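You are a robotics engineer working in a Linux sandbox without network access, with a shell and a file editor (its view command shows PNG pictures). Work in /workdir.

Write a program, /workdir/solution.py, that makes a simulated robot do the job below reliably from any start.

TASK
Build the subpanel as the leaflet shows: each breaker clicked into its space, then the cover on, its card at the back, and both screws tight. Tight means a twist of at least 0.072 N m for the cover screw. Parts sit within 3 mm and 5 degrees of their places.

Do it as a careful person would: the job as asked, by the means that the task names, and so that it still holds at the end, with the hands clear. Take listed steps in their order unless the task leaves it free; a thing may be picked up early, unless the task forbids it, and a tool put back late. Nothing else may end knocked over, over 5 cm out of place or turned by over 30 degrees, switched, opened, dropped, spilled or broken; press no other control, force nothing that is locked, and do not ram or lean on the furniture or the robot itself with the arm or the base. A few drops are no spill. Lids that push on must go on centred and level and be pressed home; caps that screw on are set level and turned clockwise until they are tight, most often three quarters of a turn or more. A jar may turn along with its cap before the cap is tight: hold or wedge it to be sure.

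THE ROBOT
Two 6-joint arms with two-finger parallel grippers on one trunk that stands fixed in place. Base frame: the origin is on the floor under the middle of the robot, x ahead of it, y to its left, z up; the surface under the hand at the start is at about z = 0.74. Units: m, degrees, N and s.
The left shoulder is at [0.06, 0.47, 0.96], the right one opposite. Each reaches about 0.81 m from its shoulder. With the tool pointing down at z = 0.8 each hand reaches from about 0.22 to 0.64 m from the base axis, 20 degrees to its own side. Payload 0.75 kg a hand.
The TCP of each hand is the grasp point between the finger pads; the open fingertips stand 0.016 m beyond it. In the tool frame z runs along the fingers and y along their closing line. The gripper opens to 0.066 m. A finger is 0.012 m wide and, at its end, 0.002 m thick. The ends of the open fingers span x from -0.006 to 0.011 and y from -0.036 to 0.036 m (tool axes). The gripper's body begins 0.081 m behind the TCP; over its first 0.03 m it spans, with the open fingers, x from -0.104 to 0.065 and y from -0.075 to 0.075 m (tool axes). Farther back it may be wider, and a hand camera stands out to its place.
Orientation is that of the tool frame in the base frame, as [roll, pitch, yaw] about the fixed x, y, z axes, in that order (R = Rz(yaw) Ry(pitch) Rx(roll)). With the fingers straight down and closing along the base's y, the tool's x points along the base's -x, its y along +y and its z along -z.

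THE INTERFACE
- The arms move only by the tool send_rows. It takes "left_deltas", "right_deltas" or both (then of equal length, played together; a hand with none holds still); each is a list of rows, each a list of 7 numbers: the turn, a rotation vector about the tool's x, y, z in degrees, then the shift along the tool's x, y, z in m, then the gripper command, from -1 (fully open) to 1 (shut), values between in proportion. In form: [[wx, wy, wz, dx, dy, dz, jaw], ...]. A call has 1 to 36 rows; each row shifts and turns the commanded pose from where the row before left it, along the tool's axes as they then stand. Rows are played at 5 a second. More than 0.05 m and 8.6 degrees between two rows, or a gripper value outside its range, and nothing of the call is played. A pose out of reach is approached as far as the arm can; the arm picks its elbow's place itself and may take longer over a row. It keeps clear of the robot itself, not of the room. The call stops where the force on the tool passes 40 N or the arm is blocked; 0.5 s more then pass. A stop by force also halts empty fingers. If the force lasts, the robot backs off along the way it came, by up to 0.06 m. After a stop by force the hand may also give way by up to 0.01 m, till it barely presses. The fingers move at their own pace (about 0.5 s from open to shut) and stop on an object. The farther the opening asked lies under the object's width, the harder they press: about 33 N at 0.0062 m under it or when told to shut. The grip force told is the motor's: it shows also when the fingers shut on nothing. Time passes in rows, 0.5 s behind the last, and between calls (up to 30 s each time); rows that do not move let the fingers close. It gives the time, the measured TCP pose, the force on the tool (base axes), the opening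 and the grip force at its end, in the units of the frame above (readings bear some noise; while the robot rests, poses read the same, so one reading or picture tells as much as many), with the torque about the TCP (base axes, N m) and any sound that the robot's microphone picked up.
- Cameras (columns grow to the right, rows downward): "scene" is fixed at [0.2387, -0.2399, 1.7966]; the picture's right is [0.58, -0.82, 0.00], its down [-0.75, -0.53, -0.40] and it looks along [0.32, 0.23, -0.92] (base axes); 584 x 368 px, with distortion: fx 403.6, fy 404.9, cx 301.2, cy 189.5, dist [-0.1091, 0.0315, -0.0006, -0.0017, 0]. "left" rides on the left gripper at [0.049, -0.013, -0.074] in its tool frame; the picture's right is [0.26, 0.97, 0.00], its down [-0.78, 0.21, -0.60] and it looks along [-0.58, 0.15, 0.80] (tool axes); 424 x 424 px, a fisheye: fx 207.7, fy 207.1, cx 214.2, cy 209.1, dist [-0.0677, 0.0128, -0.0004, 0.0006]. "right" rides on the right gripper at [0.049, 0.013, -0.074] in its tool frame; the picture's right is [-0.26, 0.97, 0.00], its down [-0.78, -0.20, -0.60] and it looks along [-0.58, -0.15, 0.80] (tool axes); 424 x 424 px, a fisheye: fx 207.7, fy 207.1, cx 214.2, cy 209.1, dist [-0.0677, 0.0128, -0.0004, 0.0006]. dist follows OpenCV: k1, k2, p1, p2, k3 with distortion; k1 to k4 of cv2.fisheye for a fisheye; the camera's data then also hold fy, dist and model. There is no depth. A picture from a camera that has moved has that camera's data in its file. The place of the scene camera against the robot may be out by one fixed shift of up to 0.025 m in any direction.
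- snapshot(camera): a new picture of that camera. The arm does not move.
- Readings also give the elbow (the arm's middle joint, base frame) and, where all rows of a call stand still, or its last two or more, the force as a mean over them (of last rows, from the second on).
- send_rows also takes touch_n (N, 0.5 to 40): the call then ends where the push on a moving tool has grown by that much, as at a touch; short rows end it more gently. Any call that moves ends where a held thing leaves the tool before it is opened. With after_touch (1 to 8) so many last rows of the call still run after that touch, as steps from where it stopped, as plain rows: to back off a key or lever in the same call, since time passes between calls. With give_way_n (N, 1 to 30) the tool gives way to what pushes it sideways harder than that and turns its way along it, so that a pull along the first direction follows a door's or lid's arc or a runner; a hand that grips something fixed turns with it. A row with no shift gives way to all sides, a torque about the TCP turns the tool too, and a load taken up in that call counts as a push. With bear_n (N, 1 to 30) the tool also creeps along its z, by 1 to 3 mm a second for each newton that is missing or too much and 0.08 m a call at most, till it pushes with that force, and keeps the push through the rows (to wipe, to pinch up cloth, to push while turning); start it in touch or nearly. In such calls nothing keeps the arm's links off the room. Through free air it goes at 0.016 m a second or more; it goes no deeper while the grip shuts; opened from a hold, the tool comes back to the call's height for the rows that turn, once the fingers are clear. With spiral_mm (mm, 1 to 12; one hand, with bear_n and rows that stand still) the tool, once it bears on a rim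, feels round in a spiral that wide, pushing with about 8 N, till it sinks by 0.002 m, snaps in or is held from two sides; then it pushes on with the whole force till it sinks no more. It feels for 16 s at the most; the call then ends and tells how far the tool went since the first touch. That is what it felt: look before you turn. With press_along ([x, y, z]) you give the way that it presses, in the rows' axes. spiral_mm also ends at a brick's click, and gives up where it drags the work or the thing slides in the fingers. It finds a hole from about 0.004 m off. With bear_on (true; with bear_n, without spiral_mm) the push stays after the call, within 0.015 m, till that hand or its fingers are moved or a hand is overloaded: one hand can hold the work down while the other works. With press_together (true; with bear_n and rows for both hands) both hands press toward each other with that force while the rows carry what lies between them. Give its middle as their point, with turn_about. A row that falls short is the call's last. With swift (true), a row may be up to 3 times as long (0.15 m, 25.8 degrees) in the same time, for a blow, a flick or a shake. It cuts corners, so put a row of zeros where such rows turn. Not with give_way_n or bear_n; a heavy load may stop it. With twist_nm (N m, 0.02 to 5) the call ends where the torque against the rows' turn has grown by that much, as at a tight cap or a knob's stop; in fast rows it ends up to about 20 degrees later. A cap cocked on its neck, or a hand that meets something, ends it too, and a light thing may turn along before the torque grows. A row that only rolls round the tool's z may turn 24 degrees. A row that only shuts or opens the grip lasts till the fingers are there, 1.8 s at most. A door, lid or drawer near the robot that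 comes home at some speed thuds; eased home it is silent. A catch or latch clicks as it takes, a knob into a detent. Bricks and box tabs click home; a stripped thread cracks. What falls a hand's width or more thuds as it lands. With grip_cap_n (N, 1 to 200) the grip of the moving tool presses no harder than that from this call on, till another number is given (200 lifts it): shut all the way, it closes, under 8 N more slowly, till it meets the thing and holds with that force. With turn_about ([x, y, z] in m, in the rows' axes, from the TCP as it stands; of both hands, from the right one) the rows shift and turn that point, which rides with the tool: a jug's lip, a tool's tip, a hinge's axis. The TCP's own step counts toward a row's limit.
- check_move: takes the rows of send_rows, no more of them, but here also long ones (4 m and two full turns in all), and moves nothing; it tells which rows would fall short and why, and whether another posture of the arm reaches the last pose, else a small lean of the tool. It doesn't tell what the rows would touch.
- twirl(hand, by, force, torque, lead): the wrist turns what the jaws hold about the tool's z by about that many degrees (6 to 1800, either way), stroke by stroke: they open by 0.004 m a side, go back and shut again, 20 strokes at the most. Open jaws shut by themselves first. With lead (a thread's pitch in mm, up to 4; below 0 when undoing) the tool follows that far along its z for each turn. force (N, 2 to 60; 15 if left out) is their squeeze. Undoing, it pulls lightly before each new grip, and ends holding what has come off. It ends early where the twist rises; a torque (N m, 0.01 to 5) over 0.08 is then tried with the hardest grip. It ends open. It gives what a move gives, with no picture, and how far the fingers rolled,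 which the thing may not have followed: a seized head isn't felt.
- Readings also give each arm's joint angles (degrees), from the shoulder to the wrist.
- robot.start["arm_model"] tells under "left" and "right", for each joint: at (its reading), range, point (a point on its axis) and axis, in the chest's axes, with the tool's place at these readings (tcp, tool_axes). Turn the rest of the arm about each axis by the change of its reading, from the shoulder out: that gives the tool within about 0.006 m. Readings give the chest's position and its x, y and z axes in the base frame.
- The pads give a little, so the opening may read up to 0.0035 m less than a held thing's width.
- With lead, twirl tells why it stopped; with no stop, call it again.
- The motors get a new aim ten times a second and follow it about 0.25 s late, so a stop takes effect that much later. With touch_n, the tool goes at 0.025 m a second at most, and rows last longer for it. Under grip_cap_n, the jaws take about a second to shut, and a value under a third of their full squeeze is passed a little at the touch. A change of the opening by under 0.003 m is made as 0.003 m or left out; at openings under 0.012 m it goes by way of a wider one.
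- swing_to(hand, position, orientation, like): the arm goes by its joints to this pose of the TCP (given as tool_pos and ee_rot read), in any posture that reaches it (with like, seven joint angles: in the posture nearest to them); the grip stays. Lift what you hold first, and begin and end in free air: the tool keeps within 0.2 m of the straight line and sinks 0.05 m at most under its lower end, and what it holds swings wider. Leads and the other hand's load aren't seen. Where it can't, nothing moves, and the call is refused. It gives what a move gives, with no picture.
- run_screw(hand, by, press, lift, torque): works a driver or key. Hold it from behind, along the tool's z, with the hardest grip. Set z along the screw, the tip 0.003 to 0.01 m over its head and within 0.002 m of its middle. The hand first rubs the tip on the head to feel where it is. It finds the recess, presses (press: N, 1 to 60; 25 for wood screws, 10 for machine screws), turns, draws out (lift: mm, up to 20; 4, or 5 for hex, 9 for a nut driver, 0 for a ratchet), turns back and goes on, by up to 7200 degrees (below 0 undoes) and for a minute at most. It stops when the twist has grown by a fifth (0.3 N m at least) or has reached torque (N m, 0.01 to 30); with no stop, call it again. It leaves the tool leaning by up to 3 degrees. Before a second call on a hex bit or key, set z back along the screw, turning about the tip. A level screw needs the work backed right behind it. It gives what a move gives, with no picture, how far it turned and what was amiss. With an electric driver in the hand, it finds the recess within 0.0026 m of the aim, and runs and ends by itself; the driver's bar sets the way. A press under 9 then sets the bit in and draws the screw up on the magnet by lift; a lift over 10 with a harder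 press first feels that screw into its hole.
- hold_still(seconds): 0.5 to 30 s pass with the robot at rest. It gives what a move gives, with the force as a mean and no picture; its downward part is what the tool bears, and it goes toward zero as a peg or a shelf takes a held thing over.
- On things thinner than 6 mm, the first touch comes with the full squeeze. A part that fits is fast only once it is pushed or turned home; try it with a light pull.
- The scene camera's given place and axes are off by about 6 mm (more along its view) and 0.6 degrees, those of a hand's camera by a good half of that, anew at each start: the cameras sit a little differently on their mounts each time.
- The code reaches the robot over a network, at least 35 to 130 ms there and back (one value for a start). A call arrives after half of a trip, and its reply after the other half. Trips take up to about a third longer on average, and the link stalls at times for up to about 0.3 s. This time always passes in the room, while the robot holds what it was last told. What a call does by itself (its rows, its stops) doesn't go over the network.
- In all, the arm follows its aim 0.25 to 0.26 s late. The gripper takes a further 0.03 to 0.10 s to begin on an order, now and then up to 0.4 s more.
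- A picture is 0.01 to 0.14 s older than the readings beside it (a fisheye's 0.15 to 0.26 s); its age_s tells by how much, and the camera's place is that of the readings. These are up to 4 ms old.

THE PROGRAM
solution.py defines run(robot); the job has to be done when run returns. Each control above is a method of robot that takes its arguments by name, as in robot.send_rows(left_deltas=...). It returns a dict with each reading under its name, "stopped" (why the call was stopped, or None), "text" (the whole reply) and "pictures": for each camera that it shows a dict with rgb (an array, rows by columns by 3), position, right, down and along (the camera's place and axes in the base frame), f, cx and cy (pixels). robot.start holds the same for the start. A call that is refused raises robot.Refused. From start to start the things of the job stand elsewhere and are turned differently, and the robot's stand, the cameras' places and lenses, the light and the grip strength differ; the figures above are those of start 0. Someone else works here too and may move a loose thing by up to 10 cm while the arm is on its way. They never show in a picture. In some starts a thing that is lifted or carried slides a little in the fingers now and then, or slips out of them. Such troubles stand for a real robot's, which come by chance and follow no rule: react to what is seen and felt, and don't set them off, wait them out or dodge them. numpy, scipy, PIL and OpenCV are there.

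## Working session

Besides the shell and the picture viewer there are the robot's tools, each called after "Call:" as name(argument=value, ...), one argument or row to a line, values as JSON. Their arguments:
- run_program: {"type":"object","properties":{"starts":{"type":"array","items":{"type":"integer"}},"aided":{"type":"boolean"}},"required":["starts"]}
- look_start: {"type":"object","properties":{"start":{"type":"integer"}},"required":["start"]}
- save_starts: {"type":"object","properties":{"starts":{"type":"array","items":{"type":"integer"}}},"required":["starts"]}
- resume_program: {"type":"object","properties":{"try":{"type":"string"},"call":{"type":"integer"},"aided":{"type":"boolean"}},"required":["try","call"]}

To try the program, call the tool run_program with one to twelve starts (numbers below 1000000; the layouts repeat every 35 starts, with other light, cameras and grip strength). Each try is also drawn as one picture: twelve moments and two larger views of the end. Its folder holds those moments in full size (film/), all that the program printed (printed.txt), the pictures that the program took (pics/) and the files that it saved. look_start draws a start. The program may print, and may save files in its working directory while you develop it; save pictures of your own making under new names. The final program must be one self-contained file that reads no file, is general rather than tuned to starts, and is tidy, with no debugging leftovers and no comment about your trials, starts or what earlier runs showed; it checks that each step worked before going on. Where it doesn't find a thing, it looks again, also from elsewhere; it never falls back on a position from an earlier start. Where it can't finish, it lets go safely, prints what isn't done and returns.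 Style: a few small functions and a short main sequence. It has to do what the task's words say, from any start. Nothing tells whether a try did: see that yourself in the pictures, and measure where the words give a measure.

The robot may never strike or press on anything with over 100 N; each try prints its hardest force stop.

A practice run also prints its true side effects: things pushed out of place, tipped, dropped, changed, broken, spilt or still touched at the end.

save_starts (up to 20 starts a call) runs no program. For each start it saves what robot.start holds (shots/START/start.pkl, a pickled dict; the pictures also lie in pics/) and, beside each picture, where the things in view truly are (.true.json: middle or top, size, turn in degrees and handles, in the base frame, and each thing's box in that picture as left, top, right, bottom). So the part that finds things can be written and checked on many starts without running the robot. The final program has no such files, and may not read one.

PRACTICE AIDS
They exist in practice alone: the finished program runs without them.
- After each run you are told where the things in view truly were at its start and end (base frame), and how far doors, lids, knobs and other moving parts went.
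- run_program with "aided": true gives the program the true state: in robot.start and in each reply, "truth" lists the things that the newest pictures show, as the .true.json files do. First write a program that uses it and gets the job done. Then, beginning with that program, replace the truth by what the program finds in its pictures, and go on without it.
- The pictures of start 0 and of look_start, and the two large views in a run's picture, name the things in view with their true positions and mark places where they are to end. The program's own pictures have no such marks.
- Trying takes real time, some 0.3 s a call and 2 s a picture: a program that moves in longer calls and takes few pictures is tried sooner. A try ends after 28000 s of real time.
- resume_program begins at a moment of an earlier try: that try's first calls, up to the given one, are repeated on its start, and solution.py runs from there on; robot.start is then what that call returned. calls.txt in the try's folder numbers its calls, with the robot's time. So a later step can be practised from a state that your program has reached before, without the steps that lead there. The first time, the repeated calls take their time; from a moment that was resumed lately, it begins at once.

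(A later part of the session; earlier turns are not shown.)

```bash
cd /workdir && cat src/a_geom.py src/b_arm.py
```

```text
import collections
import functools
import itertools

import cv2
import numpy as np
from scipy.spatial import ConvexHull
from scipy.spatial.transform import Rotation

inv, norm = np.linalg.inv, np.linalg.norm
X, Y, Z = np.eye(3)
BENCH = 0.74
HANDS = ("left", "right")


# ---------------------------------------------------------------- frames

def rot(axis, degrees):
    x, y, z = axis
    c, s = np.cos(np.radians(degrees)), np.sin(np.radians(degrees))
    cross = np.array([[0, -z, y], [z, 0, -x], [-y, x, 0]])
    return np.eye(3) + s * cross + (1 - c) * cross @ cross


def turn(vector):
    """The rotation for a rotation vector in degrees."""
    angle = norm(vector)
    return rot(np.asarray(vector) / angle, angle) if angle > 1e-9 else np.eye(3)


def rotvec(R):
    return Rotation.from_matrix(R[:3, :3]).as_rotvec(degrees=True)


def frame(R=np.eye(3), p=(0, 0, 0)):
    M = np.eye(4)
    M[:3, :3], M[:3, 3] = R, p
    return M


def shift(x, y, z):
    return frame(p=(x, y, z))


def apply(M, points):
    return np.asarray(points) @ M[:3, :3].T + M[:3, 3]


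def unit(v):
    return v / norm(v, axis=-1, keepdims=True)


def wrap(degrees):
    return (degrees + 180) % 360 - 180


def heading(v):
    return np.degrees(np.arctan2(v[1], v[0]))


def gap(A, B):
    """Shift (m) and turn (degrees) that take frame A to frame B, in base axes."""
    return np.r_[B[:3, 3] - A[:3, 3], rotvec(B[:3, :3] @ A[:3, :3].T)]


def nudged(M, step):
    return frame(turn(step[3:]) @ M[:3, :3], M[:3, 3] + step[:3])


# ---------------------------------------------------------------- arm kinematics

SHOULDER = {"left": np.array([0.06, 0.47, 0.96]), "right": np.array([0.06, -0.47, 0.96])}
UPPER, FORE, WRIST = np.array([0.0595, 0, 0.3]), 0.3, 0.1997
DOWN = np.diag([-1.0, 1.0, -1.0])


def links(hand, q):
    """Elbow, wrist and tool frame for six joint angles."""
    R = rot(Z, q[0]) @ rot(Y, q[1])
    elbow = SHOULDER[hand] + R @ UPPER
    R = R @ rot(Y, q[2])
    wrist = elbow + FORE * R[:, 2]
    R = R @ rot(Z, q[3]) @ rot(Y, q[4]) @ rot(Z, q[5])
    return elbow, wrist, frame(R, wrist + WRIST * R[:, 2])


def forward(hand, q):
    return links(hand, q)[2]


def stretch(hand, M):
    return norm(M[:3, 3] - WRIST * M[:3, 2] - SHOULDER[hand])


def inverse(hand, M):
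    """Joint angles for a tool frame, elbow up and wrist bent downward."""
    w = M[:3, 3] - WRIST * M[:3, 2] - SHOULDER[hand]
    upper, offset = norm(UPPER), np.arctan2(UPPER[0], UPPER[2])
    bend = np.arccos(np.clip((w @ w - upper ** 2 - FORE ** 2) / (2 * upper * FORE), -1, 1))
    lift = np.arctan2(norm(w[:2]), w[2]) - np.arctan2(FORE * np.sin(bend), upper + FORE * np.cos(bend))
    q = np.array([heading(w), np.degrees(lift - offset), np.degrees(bend + offset)])
    R = (rot(Z, q[0]) @ rot(Y, q[1] + q[2])).T @ M[:3, :3]
    return np.r_[q, heading(R[:, 2]), np.degrees(np.arccos(np.clip(R[2, 2], -1, 1))),
                 heading([-R[2, 0], R[2, 1]])]


def pointing(hand, p, lean=0, side=0, roll=0):
    """A tool frame at p that points down, leaning away from the shoulder and sideways."""
    away = heading(np.asarray(p) - SHOULDER[hand])
    return frame(rot(Z, away) @ rot(Y, -lean) @ rot(X, side) @ DOWN @ rot(Z, roll), p)


# ---------------------------------------------------------------- pictures

class View:
    """A hand camera's picture with the camera's frame (x right, y down, z along the view)."""

    def __init__(self, picture, hand, q, opening):
        self.rgb, self.hand, self.q, self.opening = picture["rgb"], hand, q, opening
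        self.focal = np.array([picture["f"], picture["fy"]])
        self.centre = np.array([picture["cx"], picture["cy"]])
        self.dist = picture["dist"]
        self.camera = self.tool = None

    def tones(self):
        """The picture's tones, balanced so that its wood looks as usual."""
        wood = self.rgb[wooden(self.rgb)]
        usual = wood[wood.sum(1) >= np.median(wood.sum(1))] if len(wood) > 2000 else [PAINTS["wood"]]
        return tone(self.rgb * (PAINTS["wood"] / np.median(usual, axis=0)))

    def bent(self, angle):
        k, a2 = self.dist, angle * angle
        return 1 + a2 * (k[0] + a2 * (k[1] + a2 * (k[2] + a2 * k[3])))

    def pixels(self, points):
        c = (points - self.camera[:3, 3]) @ self.camera[:3, :3]
        r = np.hypot(c[..., 0], c[..., 1]) + 1e-12
        angle = np.arctan2(r, c[..., 2])
        scale = angle * self.bent(np.minimum(angle, 1.5)) / r
        return c[..., :2] * scale[..., None] * self.focal + self.centre

    def rays(self, pixels):
        xy = (pixels - self.centre) / self.focal
        r = angle = norm(xy, axis=-1, keepdims=True) + 1e-12
        for _ in range(8):
            angle = r / self.bent(angle)
        return np.concatenate([xy / r * np.sin(angle), np.cos(angle)], -1) @ self.camera[:3, :3].T

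    def on_plane(self, pixels, height):
        d = self.rays(pixels)
        return self.camera[:3, 3] + d * (height - self.camera[2, 3]) / np.minimum(d[..., 2:], -1e-3)


def camera_frame(picture):
    axes = np.array([picture["right"], picture["down"], picture["along"]]).T
    return frame(Rotation.from_matrix(axes).as_matrix(), picture["position"])


def sample(image, pixels, method=cv2.INTER_LINEAR):
    uv = np.asarray(pixels, np.float32)
    values = cv2.remap(image, uv.reshape(-1, uv.shape[-2] if uv.ndim > 2 else 1, 2), None, method)
    return values.reshape(uv.shape[:-1] + image.shape[2:])


def grid(x0, x1, y0, y1, cell, height=BENCH):
    x, y = np.meshgrid(np.arange(x0, x1, cell), np.arange(y0, y1, cell), indexing="ij")
    return np.stack([x, y, np.full_like(x, height)], -1)



# ---------------------------------------------------------------- arm control

OPEN = 0.066
POSE_WEIGHT = np.array([1000, 1000, 700, 0.5, 0.5, 0.6])
JOINT_SETS = np.array(list(itertools.product((0.0, 1.0), repeat=6)))[1:]
JOINT_JUMP = np.array([0.06, 0.12, 0.14, 0.17, 0.25, 0.2])


def read_pose(reply, hand):
    angles = Rotation.from_euler("xyz", reply[hand + "_ee_rot"], degrees=True)
    return frame(angles.as_matrix(), reply[hand + "_tool_pos"])


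def read_joints(reply, hand):
    return inverse(hand, read_pose(reply, hand))


def lag(hand, q, side, load):
    """How far a joint's command has to lead it, against gravity and friction, when it turns to that side."""
    elbow, wrist, tool = links(hand, q)
    out = rot(Z, q[0])[:, 0]
    masses = np.array([0.3 * SHOULDER[hand] + 0.7 * elbow, 0.45 * elbow + 0.55 * wrist,
                       wrist + 0.075 * tool[:3, 2]]) @ out
    shoulder = np.array([7.5, 7.5, 7.5 + 2 * load]) @ (masses - SHOULDER[hand] @ out)
    forearm = 7.5 * np.sum(masses[1:] - elbow @ out)
    sag = np.array([0, -0.18 * shoulder, -0.12 * forearm, 0, 0, 0])
    return sag + side * np.array([0.2, 0.54 + 0.085 * abs(shoulder), 0.48, 0.26, 0.28, 0.24])


def between(A, B, step=0.01, degrees=3):
    """Frames on the straight way from A to B."""
    way = gap(A, B)
    count = int(max(norm(way[:3]) / step, norm(way[3:]) / degrees)) + 1
    return [nudged(A, way * k / count) for k in range(1, count + 1)]


class Arm:
    """One arm: `tool` is its true tool frame, `q` its joints as read and `command` what its motors were told."""

    def __init__(self, robot, hand):
        self.robot, self.hand, self.jaw, self.load = robot, hand, -1.0, 0.0
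        self.mount = inv(read_pose(robot.start, hand)) @ camera_frame(robot.start["pictures"][hand])
        self.error, self.bias, self.side = np.zeros(12), np.zeros(6), np.ones(6)
        self.take(robot.start)
        self.command = self.q

    def take(self, reply):
        self.reply = reply
        self.q = read_joints(reply, self.hand)
        self.opening = reply[self.hand + "_width"]
        self.force = np.array(reply[self.hand + "_contact_force"])
        return reply

    @property
    def tool(self):
        return forward(self.hand, self.q + self.error[:6])

    def joints_for(self, M):
        return inverse(self.hand, M) - self.error[:6]

    def sync(self):
        """Sets the command outright, after a call that has changed it by an unknown amount."""
        self.command = self.q + lag(self.hand, self.q, self.side, self.load) + self.bias
        M = forward(self.hand, self.command)
        angles = Rotation.from_matrix(M[:3, :3]).as_euler("xyz", degrees=True)
        mirror = [-1, 1, 1, 1, -1, 1, -1] if self.hand == "left" else 1
        self.take(self.robot.swing_to(hand=self.hand, position=M[:3, 3].tolist(), orientation=angles.tolist(),
                                      like=(np.insert(self.command, 2, 0) * mirror).tolist()))

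    def send(self, commands, **options):
        """Plays joint commands as rows; False if the call was stopped."""
        rows, last = [], forward(self.hand, self.command)
        for q in commands:
            for M in between(last, forward(self.hand, q), 0.048, 8.4):
                step, last = inv(last) @ M, M
                rows.append((np.r_[rotvec(step), step[:3, 3], self.jaw].tolist(), M))
        for first in range(0, len(rows), 36):
            steps, frames = zip(*rows[first:first + 36])
            self.take(self.robot.send_rows(**{self.hand + "_deltas": list(steps)}, **options))
            self.command = inverse(self.hand, frames[-1])
            if self.reply["stopped"] or "out of reach" in self.reply["text"]:
                self.command = self.q + lag(self.hand, self.q, self.side, self.load) + self.bias
                return False
        return True

    def follow(self, path, extra=0.0, free=True, **options):
        """Takes the joints along a path. In free air it also learns what is left of their lag."""
        commands, at, run = [self.command], self.q.copy(), np.zeros(6)
        for q in path:
            moving = abs(q - at) > 0.04
            side = np.where(moving, np.sign(q - at), self.side)
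            run = run * (side == self.side) + moving * abs(q - at)
            at, self.side = np.where(moving, q, at), side
            commands.append(np.where(moving, q + lag(self.hand, q, side, self.load) + self.bias + extra, commands[-1]))
        done = self.send(commands[1:] + commands[-1:] * 2, **options)
        if done and free:
            self.bias += np.where(run > 0.5, 0.25, 0) * np.clip(at - self.q, -0.6, 0.6)
        return done

    def line(self, M, step=0.01, **options):
        return self.follow([self.joints_for(F) for F in between(self.tool, M, step, 300 * step)], **options)

    def settle(self, M, within=0.8, tries=8):
        """Brings the tool to within so many mm of a frame, turning as few of the sticky joints as will do."""
        extra = np.zeros(6)
        for _ in range(tries):
            miss = gap(self.tool, M) * POSE_WEIGHT
            if norm(miss[:2]) < within and abs(miss[2]) < 1.5 * within and norm(miss[3:]) < 0.8:
                break
            q = self.q + self.error[:6]
            J = np.array([gap(self.tool, forward(self.hand, q + d)) for d in np.eye(6) * 0.01]).T * 100
            J *= POSE_WEIGHT[:, None]
            steps = np.linalg.pinv(J * JOINT_SETS[:, None, :]) @ miss
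            cost = ((steps @ J.T - miss) ** 2).sum(1) + JOINT_SETS @ (JOINT_JUMP * norm(J, axis=0)) ** 2
            goal = self.q + steps[cost.argmin()]
            self.follow([goal], extra, free=False)
            extra += 0.6 * (goal - self.q) * JOINT_SETS[cost.argmin()]
        return norm(gap(self.tool, M)[:3]) * 1000

    def grip(self, opening, **options):
        self.jaw = 1 - 2 * opening / OPEN
        self.send([self.command] * 2, **options)
        return self.opening

    def look(self):
        picture = self.robot.snapshot(camera=self.hand)["pictures"][self.hand]
        q = inverse(self.hand, camera_frame(picture) @ inv(self.mount))
        view = View(picture, self.hand, q, self.opening)
        posed(view, self.mount, self.error)
        return view
```

```bash
cd /workdir && cat src/c_calib.py src/d_shapes.py
```

```text
# ---------------------------------------------------------------- calibration on the bench's grain

AREA = (0.22, 0.90, -0.72, 0.62)


def wooden(rgb):
    r, g, b = np.moveaxis(cv2.GaussianBlur(rgb, (0, 0), 1.0).astype(np.float32) + 1, -1, 0)
    return (r > 1.2 * b) & (g > 1.1 * b) & (r < 1.6 * g) & (r > 35)


def grain(view, cell):
    """The bench as this view shows it from above: fine contrast, and where that is bare wood."""
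    points = grid(*AREA, cell).astype(np.float32)
    uv = view.pixels(points)
    rgb = sample(view.rgb, uv, cv2.INTER_CUBIC)
    away = points - view.camera[:3, 3]
    near = np.hypot(away[..., 0], away[..., 1]) < -1.5 * away[..., 2]
    wood = cv2.morphologyEx(wooden(rgb).astype(np.uint8), cv2.MORPH_CLOSE, np.ones((5, 5)))
    wood &= near & (norm(uv - view.centre, axis=-1) < 203)
    wood = cv2.erode(wood, np.ones((7, 7))).astype(np.float32)
    grey = np.log(rgb.sum(-1, dtype=np.float32) + 20)
    smooth = cv2.GaussianBlur(grey * wood, (0, 0), 4) / (cv2.GaussianBlur(wood, (0, 0), 4) + 1e-3)
    return (cv2.GaussianBlur(grey, (0, 0), 0.8) - smooth) * wood, wood


def matched_patches(first, second, reach, step, half=18):
    """Yields a patch's cell in the first map, its cell in the second and the match's weight."""
    edge = half + reach
    both = cv2.blur(first[1] * second[1], (2 * half, 2 * half))
    for i, j in np.argwhere(both[edge:-edge:step, edge:-edge:step] > 0.8) * step + edge:
        score = cv2.matchTemplate(second[0][i - edge:i + edge + 1, j - edge:j + edge + 1],
                                  first[0][i - half:i + half + 1, j - half:j + half + 1],
                                  cv2.TM_CCORR_NORMED)
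        a, b = np.unravel_index(score.argmax(), score.shape)
        if score[a, b] < 0.6 or min(a, b) == 0 or max(a, b) == 2 * reach:
            continue
        n = score[a - 1:a + 2, b - 1:b + 2].astype(float)
        mixed = (n[0, 2] + n[2, 0] - n[2, 2] - n[0, 0]) / 4
        bend = np.array([[2 * n[1, 1] - n[2, 1] - n[0, 1], mixed], [mixed, 2 * n[1, 1] - n[1, 2] - n[1, 0]]])
        sharp, axes = np.linalg.eigh(bend)
        if sharp[0] > 1e-4:
            fine = np.linalg.solve(bend, [n[2, 1] - n[0, 1], n[1, 2] - n[1, 0]]) / 2
            if norm(fine) < 2:
                yield (i, j), fine + (i + a - reach, j + b - reach), (axes * np.sqrt(sharp / 0.1)).T


def grain_matches(views, cell, reach, step):
    """Pairs of rays, in their cameras' axes, that meet on the bench."""
    maps = [grain(view, cell) for view in views]
    found = []
    for i, j in itertools.combinations(range(len(views)), 2):
        for a, b, weight in matched_patches(maps[i], maps[j], reach, step):
            ends = [np.array([AREA[0] + u * cell, AREA[2] + v * cell, BENCH]) for u, v in (a, b)]
            found.append((i, j, apply(inv(views[i].camera), ends[0]), apply(inv(views[j].camera), ends[1]),
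                          weight / cell))
    return [np.array(column) for column in zip(*found)]


def bench_hits(cameras, rays):
    """Where rays meet the bench, and how that moves with a camera's shift and turn."""
    d = np.einsum("nij,nj->ni", cameras[:, :3, :3], rays)
    v = d * ((BENCH - cameras[:, 2, 3]) / d[:, 2])[:, None]
    slide = np.eye(3) - d[:, :, None] / d[:, 2, None, None] * Z
    swing = np.radians(np.cross(np.eye(3), v[:, None, :]).transpose(0, 2, 1))
    return (cameras[:, :3, 3] + v)[:, :2], np.concatenate([slide, slide @ swing], 2)[:, :2]


def posed(view, mount, error):
    """Sets a view's frames from six joint offsets and the mount's shift and turn."""
    view.tool = forward(view.hand, view.q + error[:6])
    view.camera = view.tool @ nudged(mount, error[6:])
    return view.camera


def fit_errors(views, mounts, errors, matches, spread):
    """Refines both arms' errors; each view may also stray a little on its own."""
    first, second, rays1, rays2, weight = matches
    count = 24 + 6 * len(views)
    expected = np.r_[np.tile([3.0] * 6 + [0.003] * 3 + [0.4] * 3, 2),
                     np.tile([0.0003] * 3 + [0.08] * 3, len(views))]
    x = np.r_[errors["left"], errors["right"], np.zeros(count - 24)]
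    for tolerance in spread * np.array([10, 7, 5, 3, 2, 1.5, 1, 1, 1]):
        cameras, chain = [], np.zeros((len(views), 6, count))
        for n, view in enumerate(views):
            at = 12 * HANDS.index(view.hand)
            camera = posed(view, mounts[view.hand], x[at:at + 12])
            for k, step in enumerate(np.eye(12) * 1e-4):
                chain[n, :, at + k] = gap(camera, posed(view, mounts[view.hand], x[at:at + 12] + step)) * 1e4
            chain[n, :, 24 + 6 * n:30 + 6 * n] = np.eye(6)
            cameras.append(nudged(camera, x[24 + 6 * n:30 + 6 * n]))
        cameras = np.array(cameras)
        (p1, move1), (p2, move2) = bench_hits(cameras[first], rays1), bench_hits(cameras[second], rays2)
        miss = np.einsum("nij,nj->ni", weight, p1 - p2)
        trust = 1 / (1 + (miss ** 2).sum(1) / tolerance ** 2) / tolerance
        J = (weight @ (move1 @ chain[first] - move2 @ chain[second]) * trust[:, None, None]).reshape(-1, count)
        x -= np.linalg.solve(J.T @ J + np.diag(expected ** -2.0),
                             J.T @ (miss * trust[:, None]).ravel() + x / expected ** 2)
    errors.update(left=x[:12], right=x[12:24])
    agreeing = norm(miss, axis=1) < 2 * spread
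    return np.bincount(np.r_[first[agreeing], second[agreeing]], minlength=len(views))


def calibrate(views, mounts, errors):
    """Finds the joint offsets and camera mounts; returns each view's count of agreeing matches."""
    for cell, reach, step, spread in ((0.002, 24, 16, 1), (0.002, 8, 16, 0.5), (0.00125, 4, 24, 0.4)):
        for view in views:
            posed(view, mounts[view.hand], errors[view.hand])
        support = fit_errors(views, mounts, errors, grain_matches(views, cell, reach, step), spread)
    for view in views:
        posed(view, mounts[view.hand], errors[view.hand])
    return support



# ---------------------------------------------------------------- shapes (sizes in mm; x to the back, y to the left)

PAINTS = {"wood": (190, 160, 110), "dark": (59, 57, 52), "white": (207, 200, 174), "steel": (145, 146, 137),
          "floor": (70, 65, 55), "black": (27, 24, 21), "metal": (105, 100, 90), "copper": (110, 65, 35),
          "orange": (209, 122, 63), "red": (170, 62, 54), "blue": (62, 95, 145), "yellow": (175, 132, 40),
          "green": (54, 109, 61), "pine": (200, 155, 95)}
PAINT = {name: number for number, name in enumerate(PAINTS)}
HIDDEN = len(PAINTS)
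MURKY = [PAINT["dark"], PAINT["floor"], PAINT["black"]]


def block(paint, x, y, z):
    """A box; each extent is a pair of limits or a half size."""
    return paint, list(itertools.product(*[(-e, e) if np.isscalar(e) else e for e in (x, y, z)]))


def rod(paint, radius, z, x=0, y=0):
    angles = np.radians(np.arange(0, 360, 30))
    return paint, [(x + radius * np.cos(a), y + radius * np.sin(a), end) for a in angles for end in z]


class Solid:
    """A union of convex parts, with points along their edges."""

    def __init__(self, parts, spacing=3):
        planes, points, tangents = [], [], []
        for _, corners in parts:
            hull = ConvexHull(np.array(corners) / 1000)
            planes.append(np.unique(hull.equations.round(6) + 0.0, axis=0))
            for facet, (others, ends) in enumerate(zip(hull.neighbors, hull.simplices)):
                for k, other in enumerate(others):
                    if other > facet and hull.equations[facet, :3] @ hull.equations[other, :3] < 0.999:
                        a, b = hull.points[np.delete(ends, k)]
                        count = max(1, round(1000 * norm(b - a) / spacing))
                        points.append(a + (b - a) * (np.arange(count)[:, None] + 0.5) / count)
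                        tangents.append(np.tile(unit(b - a), (count, 1)))
        self.planes = np.vstack(planes)
        self.starts = np.cumsum([0] + [len(p) for p in planes[:-1]])
        self.paints = np.array([PAINT.get(paint, HIDDEN) for paint, _ in parts])
        self.corners = np.vstack([corners for _, corners in parts]) / 1000
        self.middle = (self.corners.min(0) + self.corners.max(0)) / 2
        self.half = self.corners.max(0) - self.middle
        self.radius = norm(self.corners - self.middle, axis=1).max()
        outside = self.distance(np.vstack(points)) > -1e-4
        self.points, self.tangents = np.vstack(points)[outside], np.vstack(tangents)[outside]
        self.shell = np.vstack([self.corners, self.points[::max(1, round(12 / spacing))]])

    def distance(self, points):
        heights = points @ self.planes[:, :3].T + self.planes[:, 3]
        return np.maximum.reduceat(heights, self.starts, axis=1).min(1)

    def cast(self, origins, rays):
        """How far each ray goes till it hits, and the paint there."""
        speed = rays @ self.planes[:, :3].T + 1e-12
        t = -(origins @ self.planes[:, :3].T + self.planes[:, 3]) / speed
        enter = np.maximum.reduceat(np.where(speed < 0, t, 0), self.starts, axis=1)
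        leave = np.minimum.reduceat(np.where(speed > 0, t, np.inf), self.starts, axis=1)
        enter[enter >= leave] = np.inf
        return enter.min(1), self.paints[enter.argmin(1)]


@functools.lru_cache(None)
def breaker_solid(colour):
    w = 25 if colour == "green" else 12.3
    return Solid([block("dark", 35.5, w - 2, (0, 14)), block("dark", 37.1, w, (14, 58.5)),
                  block("dark", 21.5, w - 0.2, (58.5, 70.6)), block("white", 20.6, w + 0.2, (23.5, 48.8)),
                  block(colour, (-16.7, -3.6), w - 3.5, (70.6, 81)), block(colour, (23.1, 36.7), w - 1.6, (57, 58.8))])


BOSS, RIM, SHEET = 122, 74, 11.5
SPACES = 25.4 * (3.5 - np.arange(8))
BOX = Solid([block("floor", 79, 134, (0, 3)), block("black", 40.3, 104, (3, 18.5))]
            + [block("steel", (77.2 * s, 79.7 * s), 134.5, (0, RIM)) for s in (1, -1)]
            + [block("steel", 79.7, (132 * s, 134.5 * s), (0, RIM)) for s in (1, -1)]
            + [rod("steel", 10.2, (RIM - 3, RIM), y=BOSS * s) for s in (1, -1)]
            + [rod("dark", 2, (RIM - 3, RIM + 0.1), y=BOSS * s) for s in (1, -1)]
            + [block("copper", (15.3, 30.2), (y - 2.3, y + 2.3), (17, 24)) for y in SPACES], 4)
COVER = Solid([block("steel", (23 * s, 83.2 * s), 138.4, (9.6, SHEET)) for s in (1, -1)]
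              + [block("steel", 24, (102.2 * s, 138.4 * s), (9.6, SHEET)) for s in (1, -1)]
              + [block("steel", (81.5 * s, 83.2 * s), 138.4, (0, 9.6)) for s in (1, -1)]
              + [block("steel", 83.2, (136.7 * s, 138.4 * s), (0, 9.6)) for s in (1, -1)]
              + [block("white", (29.9, 66.3), 102.2, (10, SHEET + 0.2)),
                 block("orange", (-66.3, -36.8), (-110, -50.4), (10, SHEET + 0.2)),
                 block("dark", (-54.9, -44.3), 21, (SHEET, 31.5))]
              + [block("dark", 3, (BOSS * s - 3, BOSS * s + 3), (10, SHEET + 0.1)) for s in (1, -1)], 4)
SCREW = Solid([rod("metal", 2, (0, 18.5)), rod("metal", 4.3, (18.5, 22))], 1)
HOLDER = Solid([block("pine", 19, 40, (0, 19))] + [rod("dark", 2, (15, 19.1), y=20 * s) for s in (1, -1)])
DRIVER = Solid([rod("metal", 3, (-102, 5)), rod("orange", 14, (5, 30)), rod("dark", 15.5, (30, 92)),
                rod("orange", 13, (92, 102))])


def finger_parts(opening, grown=0.0):
    sections = ((16.5 + grown, 6, 2), (-50, 30, 24), (-75, 30, 24))
    return [("hand", [(3 + a * (half + grown), s * (opening / 2 + b), z) for z, half, thick in sections
                      for a in (1, -1) for b in (-grown, thick + grown)]) for s in (1, -1)]


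@functools.lru_cache(None)
def fingers(opening):
    """What the fingers may hide, in the tool frame."""
    return Solid(finger_parts(opening, 1.5), 20)


@functools.lru_cache(None)
def hand_solid(opening):
    """The fingers as they are and the rest of the hand with 5 mm to spare, in the tool frame."""
    housing = [(x, y, z) for x, z in ((-110, -112), (-99, -87), (-70, -83), (-35, -90), (-35, -130), (-82, -142))
               for y in (-27, 27)]
    return Solid(finger_parts(opening) + [block("hand", (-40, 38), 80, (-130, -72)), ("hand", housing),
                                          block("hand", (30, 70), 32, (-115, -70)),
                                          block("hand", 42, 42, (-240, -130))], 9)


class Thing:
    def __init__(self, name, solid, pose):
        self.name, self.solid, self.pose = name, solid, pose

    @property
    def middle(self):
        return apply(self.pose, self.solid.middle)

    @property
    def lowest(self):
        return (self.solid.corners @ self.pose[2, :3]).min() + self.pose[2, 3]

    def at(self, pose):
        return Thing(self.name, self.solid, pose)

    def room(self, others, enough=0.03):
        """The least distance to any of the others, up to `enough`."""
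        for other in others:
            if norm(self.middle - other.middle) < self.solid.radius + other.solid.radius + enough:
                for a, b in ((self, other), (other, self)):
                    points = apply(inv(b.pose) @ a.pose, a.solid.shell)
                    points = points[(abs(points - b.solid.middle) < b.solid.half + enough).all(1)]
                    enough = min(enough, b.solid.distance(points).min()) if len(points) else enough
        return enough


def hand_at(M, opening):
    return Thing("hand", hand_solid(round(opening * 1000)), M)
```

```bash
cd /workdir && cat src/e_fit.py src/g_plan.py ex.py
```

```text
# ---------------------------------------------------------------- fitting shapes to pictures

TONE = np.array([[1 / 3, 1 / 3, 1 / 3], [2, 0, -2], [-1, 2, -1]], np.float32).T
ON_BENCH = np.array([0.02, 0.02, 0.001, 0.3, 0.3, 20])
IN_HAND = np.array([0.004, 0.0008, 0.004, 1, 8, 1])


def tone(rgb):
    """Log brightness and two log colour contrasts."""
    return np.log(np.asarray(rgb, np.float32) + 20) @ TONE


TONES = tone(list(PAINTS.values()) + [(0, 0, 0)])


def trace(view, rays, things):
    """Depth, paint and owner (-1: the bench) of what these rays of a view should meet."""
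    eye = view.camera[:3, 3]
    depth = (BENCH - eye[2]) / np.minimum(rays[:, 2], -1e-3)
    x, y, _ = (eye + rays * depth[:, None]).T
    paint = np.where((x > AREA[0]) & (x < AREA[1]) & (y > -0.85) & (y < AREA[3]), PAINT["wood"], HIDDEN)
    owner = np.full(len(rays), -1)
    for number, thing in enumerate(things + [Thing("hand", fingers(round(view.opening * 1000)), view.tool)]):
        near = np.flatnonzero(norm(np.cross(rays, thing.middle - eye), axis=1) < thing.solid.radius)
        if len(near):
            t, hit = thing.solid.cast(apply(inv(thing.pose), eye), rays[near] @ thing.pose[:3, :3])
            first = t < depth[near]
            depth[near[first]], paint[near[first]], owner[near[first]] = t[first], hit[first], number
    paint[rays @ view.camera[:3, 2] < 0.53] = HIDDEN
    return depth, paint, owner


def outline(thing, view, others):
    """The thing's edge points where the paint changes in this view: points, normals in the picture, contrasts."""
    points, tangents = apply(thing.pose, thing.solid.points), thing.solid.tangents @ thing.pose[:3, :3].T
    away = points - view.camera[:3, 3]
    across = np.cross(unit(away), tangents)
    (d1, p1, o1), (d2, p2, o2) = (trace(view, unit(away + s * unit(across)), [thing] + others) for s in (1e-4, -1e-4))
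    keep = (p1 != p2) & (np.maximum(p1, p2) < HIDDEN) & (abs(np.minimum(d1, d2) - norm(away, axis=1)) < 0.002)
    keep &= ((o1 == 0) | (o2 == 0)) & (norm(across, axis=1) > 0.3) & ~(np.isin(p1, MURKY) & np.isin(p2, MURKY))
    uv = view.pixels(points[keep])
    along = unit(view.pixels(points[keep] + 1e-4 * tangents[keep]) - uv)
    side = view.pixels(points[keep] + 1e-4 * across[keep]) - uv
    return points[keep], unit(side - along * (side * along).sum(1, keepdims=True)), (TONES[p1] - TONES[p2])[keep]


def edge_strength(view, uv, normals, contrasts, offsets):
    """How much of the expected contrast shows at each offset along each normal."""
    steps = np.arange(offsets[0] - 3, offsets[-1] + 3.1, 0.5)
    profile = sample(view.tones, uv[:, None] + steps[:, None] * normals[:, None])
    profile = np.einsum("nkc,nc->nk", profile, contrasts) / ((contrasts ** 2).sum(1, keepdims=True) + 0.05)
    kernel = (steps[:, None] - offsets) * np.exp(-(steps[:, None] - offsets) ** 2 / 2)
    return np.clip(profile @ (2.6 * kernel / abs(kernel).sum(0)), 0, 1.5)


def refine(thing, views, others=(), loose=ON_BENCH, about=None, reach=(10, 4, 3)):
    """Moves a thing's pose till its edges lie on those in the views; gives the share of them that was found."""
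    about = shift(*thing.middle) if about is None else about
    start, x, found = inv(about) @ thing.pose, np.zeros(6), np.zeros(1)
    others = [other for other in others if other is not thing]
    for pixels in reach:
        offsets, strength, J = np.arange(-pixels, pixels + 0.1, 0.5), [], []
        for view in views:
            points, normals, contrasts = outline(thing, view, others)
            if len(points) > 3:
                uv, own = view.pixels(points), apply(inv(thing.pose), points)
                strength.append(edge_strength(view, uv, normals, contrasts, offsets))
                moved = [view.pixels(apply(about @ nudged(np.eye(4), x + d) @ start, own)) for d in np.eye(6) * 1e-4]
                J.append(((moved - uv) * normals).sum(2).T * 1e4)
        if not J:
            return 0.0
        strength, J, dx = np.vstack(strength) ** 2, np.vstack(J), np.zeros(6)
        for width in np.geomspace(pixels / 2, 1, 14):
            belief = strength * np.exp(-((offsets - (J @ dx)[:, None]) / width) ** 2 / 2)
            found = belief.sum(1) / (belief.sum(1) + 0.4)
            weighted = J.T * found * min(1, 60 / len(J)) / width ** 2 * 4
            dx = np.linalg.solve(weighted @ J + np.diag(loose ** -2.0),
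                                 weighted @ (belief @ offsets / (belief.sum(1) + 1e-9)) - x / loose ** 2)
        x = x + dx
        thing.pose = about @ nudged(np.eye(4), x) @ start
    return found.mean()


# ---------------------------------------------------------------- grips, places and ways

LIMITS = np.array([[-120, -80, 12, -135, 14, -168], [120, 67, 160, 135, 122, 168]])
REACH = 0.596
CLEAR_HEIGHT = BENCH + 0.12
TIP = shift(0.003, 0, 0.0165)
SPOTS = grid(0.27, 0.62, -0.57, 0.49, 0.03).reshape(-1, 3)

Grip = collections.namedtuple("Grip", "frame width opening")


def pinch(tip, across, tilt, width, spare, onward=0.0):
    """A grip in a thing's frame (mm): the fingers close along the heading `across` and tilt about that line."""
    R = rot(Z, across - 90) @ DOWN @ rot(Y, tilt)
    tip = np.array(tip) + onward * R[:, 2] * [1, 1, 0] + 6 * abs(R[2, 0]) * Z
    return Grip(frame(R, tip / 1000) @ inv(TIP), width / 1000, (width + spare) / 1000)


def nose_grips(breaker, tilts):
    """Grips on the ends of a breaker's nose that keep the fingers off its shoulders."""
    half = 1000 * breaker.solid.half[1]
    depth = min(20, half + 6)
    return [pinch((0, 0, 60.3 + depth * max(0, 0.36 - 1 / np.tan(np.radians(abs(tilt) + 1e-3)))),
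                  across, tilt, 43, 15, depth - half) for tilt in tilts for across in (0, 180)]


def either_way(tilts):
    return [s * tilt for tilt in tilts for s in ((1, -1) if tilt else (1,))]


def reaches(arm, M):
    if not 0.25 < stretch(arm.hand, M) < REACH or M[0, 3] - WRIST * M[0, 2] < 0.14:
        return False
    q = arm.joints_for(M)
    return (q > LIMITS[0]).all() and (q < LIMITS[1]).all()


def backed(M, distance):
    return M @ shift(0, 0, -distance)


def raised(hand, M, height):
    """A tool frame lifted, and drawn toward the shoulder if the arm is too short for that."""
    wrist = M[:3, 3] - WRIST * M[:3, 2] + height * Z - SHOULDER[hand]
    pull = min(0, np.sqrt(REACH ** 2 - wrist[2] ** 2) / norm(wrist[:2]) - 1)
    return shift(*(pull * wrist[:2]), height) @ M


def can_grip(arm, thing, grip, others, margin=0.003):
    """Whether the open hand reaches this grip and has room on its way to it."""
    M = thing.pose @ grip.frame
    if not (reaches(arm, M) and reaches(arm, backed(M, 0.035))) or hand_at(M, grip.opening).lowest < BENCH + 0.001:
        return False
    ways = [M, backed(M, 0.035), raised(arm.hand, M, 0.04), raised(arm.hand, backed(M, 0.035), 0.04)]
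    return all(hand_at(F, grip.opening).room(others, margin) >= margin for F in ways)


def overhead(arm, M, load, things):
    """A tool frame moved up, and inward where need be, till the hand and its load clear everything."""
    for _ in range(20):
        parts = [hand_at(M, OPEN)] + [thing.at(M @ inv(grip.frame)) for thing, grip in load]
        short = CLEAR_HEIGHT - min(part.lowest for part in parts)
        if short < 0.001 and all(part.room(things, 0.02) >= 0.02 for part in parts):
            break
        inward = 0.015 * unit((SHOULDER[arm.hand] - M[:3, 3]) * [1, 1, 0])
        M = raised(arm.hand, M, short) if short >= 0.001 else shift(*inward) @ M
    return M


def route(arm, M, load, things):
    """Joint angles from where the arm is, up, across and down to a tool frame."""
    def joints(F):
        return np.clip(arm.joints_for(F), LIMITS[0] - 3, LIMITS[1] + 3)
    A, B = overhead(arm, arm.tool, load, things), overhead(arm, M, load, things)
    count = int(abs(joints(B) - joints(A)).max() / 4) + 2
    across = [overhead(arm, forward(arm.hand, q + arm.error[:6]), load, things)
              for q in np.linspace(joints(A), joints(B), count)[1:]]
    return [joints(F) for F in between(arm.tool, A, 0.02) + across + between(B, M, 0.015)]


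def vantage(arm, point, distance, things, slant=0):
    """A tool frame clear of everything from which the hand's camera sees a point well, or None."""
    for lean in (5, 15, 25, 35, 45, 55):
        M = pointing(arm.hand, point, lean, slant)
        camera = M @ arm.mount
        M[:3, 3] += point - distance * unit(camera[:3, 2] - 0.5 * camera[:3, 1]) - camera[:3, 3]
        M = overhead(arm, M, [], things)
        if reaches(arm, M):
            return M
    return None


def resting(thing, spot, yaw, up=None):
    """The thing on the bench at a spot, turned by `yaw`; `up` is the direction in its own frame that points up."""
    R = thing.pose[:3, :3] if up is None else Rotation.align_vectors([Z], [up])[0].as_matrix()
    placed = thing.at(frame(rot(Z, yaw) @ R))
    return placed.at(shift(*(spot - placed.middle)[:2], BENCH - placed.lowest) @ placed.pose)


def free_spots(others, home):
    """Spots on the bench, the roomy ones near `home` first."""
    room = np.min([other.solid.distance(apply(inv(other.pose), SPOTS + 0.005 * Z)) for other in others], axis=0)
    order = np.argsort(0.12 * norm(SPOTS[:, :2] - home, axis=1) - np.minimum(room, 0.11))
    return SPOTS[order][room[order] > 0.035]


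def find_place(arm, thing, grip, up, others, spots, good, keep_out=()):
    """A place on the bench where this arm can set the thing down, and that `good` accepts."""
    turned = [resting(thing, np.zeros(3), yaw, up) for yaw in range(0, 360, 15)]
    for spot in spots:
        places = [option.at(shift(*spot[:2], 0) @ option.pose) for option in turned]
        places = [place for place in places if reaches(arm, place.pose @ grip.frame)]
        for place in sorted(places, key=lambda p: abs(arm.joints_for(p.pose @ grip.frame)[3:] - [0, 60, 0]) @ [1, 1, 0.2]):
            if place.room(others + list(keep_out), 0.02) >= 0.02 and can_grip(arm, place, grip, others, 0.012) \
                    and good(place):
                return place
    return None
"""experiment helpers"""
from S import *
import pickle
LOG=open('log.txt','w')
def log(*a): print(*a,file=LOG,flush=True)
np.set_printoptions(precision=4,suppress=True,linewidth=170)
V=[]
def arms(robot,s=0):
    L,R=Arm(robot,'left'),Arm(robot,'right')
    V0,m,err=pickle.load(open(f'/workdir/runs/006_start{s}/views.pkl','rb'))
    L.error,R.error=err['left'],err['right'];L.mount,R.mount=m['left'],m['right']
    return L,R
def go(a,M):
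    q1=a.joints_for(M);n=int(abs(q1-a.q).max()/4)+1
    assert stretch(a.hand,M)<.603,stretch(a.hand,M)
    a.follow(np.linspace(a.q,q1,n+1)[1:])
def look(a,tag=''):
    v=a.look();v.tag=tag;V.append(v);pickle.dump(V,open('views.pkl','wb'));return v
def truth(robot,names,cam='scene'):
    for t in robot.snapshot(camera=cam).get('truth',[]):
        if any(n in t['name'] for n in names): log('  truth',t['name'],t['centre'],t['yaw'],t['tilt'])
def closeup(a,p,dist,le,si,ro,tag,zmin=.86):
    M=pointing(a.hand,p,le,si,ro);C=M@a.mount
    d=unit(C[:3,2]-.5*C[:3,1]);M[:3,3]+=np.array(p)-d*dist-C[:3,3]
    q=inverse(a.hand,M)
    if stretch(a.hand,M)>.6 or M[2,3]<zmin or not 10<q[4]<120 or abs(q[5])>168: log('skip',tag,le,si,ro,stretch(a.hand,M),M[2,3],q);return
    go(a,shift(0,0,.02)@M if stretch(a.hand,shift(0,0,.02)@M)<.6 else M);a.line(M);look(a,tag)
TIP=shift(.003,0,.0165)
up=lambda M,h:shift(0,0,h)@M
def lying(x,y,yaw,side,w): return frame(rot(Z,yaw+90*side)@rot(X,90*side),[x,y,BENCH+w/2])@shift(0,0,-.04)
def nose(tilt,flip,tip):
    return frame(rot(X,tilt)@rot(Z,90*flip)@DOWN,tip)@inv(TIP)
MM=np.array([1000,1000,1000,1,1,1])
def tell(a,M=None,tag=''):
    r=a.reply;t=r['text'];ex=[l for l in t.split('\n') if not l.startswith(('left_','right_','chest','t:','left joints','right joints'))]
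    log(tag,'t',r['t'],None if M is None else (gap(M,a.tool)*MM).round(1),'F',a.force,'w',a.opening,r['stopped'] or '',ex or '')
def inhand(a,th,G,others,tag):
    v=look(a,tag);th.pose=v.tool@inv(G);p0=th.pose;f=refine(th,[v],others,IN_HAND,v.tool@TIP)
    log(tag,'inhand',round(f,2),(gap(inv(v.tool)@p0,inv(v.tool)@th.pose)*MM).round(1));v.things=[th.at(th.pose)]+[o.at(o.pose) for o in others]
    return inv(th.pose)@v.tool,v
def seen(a,th,others,tag,**k):
    v=look(a,tag);p0=th.pose;f=refine(th,[v],others,**k);log(tag,'seen',th.name,round(f,2),(gap(p0,th.pose)*MM).round(1));v.things=[th.at(th.pose)]+[o.at(o.pose) for o in others]
def save(): pickle.dump(V,open('views.pkl','wb'))
def tab_grips(along,across):
    return [pinch((-49.6,0,14.5),a,t,42,18) for t in either_way(along) for a in (90,270)]+[pinch((-49.6,0,14.5),a,t,10.6,20) for t in either_way(across) for a in (0,180)]
def travel(a,M,load,things): a.follow(route(a,M,load,things))
def take(a,th,grip,others,tag,loose=ON_BENCH,sink=0):
    a.grip(grip.opening);travel(a,backed(th.pose@grip.frame,.04),[],others);seen(a,th,others,tag,loose=loose)
    M=backed(th.pose@grip.frame,.015);a.line(M);a.settle(M);seen(a,th,others,tag,loose=loose)
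    M=up(th.pose@grip.frame,-sink);a.line(M,free=not sink)
    if not sink: a.settle(M)
    tell(a,M,tag+' at');look(a,tag+' at');a.grip(0);tell(a,M,tag+' shut')
def resumed(robot):
    robot.start.setdefault('pictures',{})
    for h in HANDS:
        if h not in robot.start['pictures']: robot.start['pictures'][h]=robot.snapshot(camera=h)['pictures'][h]
    L,R=arms(robot);L.sync();R.sync();return L,R
def lying_screw(x,y,head): return frame(rot(Z,head)@rot(Y,82),[x,y,BENCH+.0044])@shift(0,0,-.0202)
def resumed(robot,jl=-1,jr=-1,load=0):
    robot.start.setdefault('pictures',{})
    for h in HANDS:
        if h not in robot.start['pictures']: robot.start['pictures'][h]=robot.snapshot(camera=h)['pictures'][h]
    L,R=arms(robot);L.jaw,R.jaw,L.load=jl,jr,load;L.sync();R.sync();return L,R
def bear(a,n,rows=6,**k):
    a.take(a.robot.send_rows(**{a.hand+'_deltas':[[0]*6+[a.jaw]]*rows},bear_n=n,press_along=(-a.tool[2,:3]).tolist(),**k))
def screw_grip(a,flip):
    s,c=np.sin(np.radians(a)),np.cos(np.radians(a));z,back=np.array([s,0,-c]),np.array([c,0,s])
    return Grip(frame(np.array([np.cross(flip*Y,z),flip*Y,z]).T,(20.2*Z+3.2*z-3.2*back)/1000)@inv(TIP),.009,.022)
```

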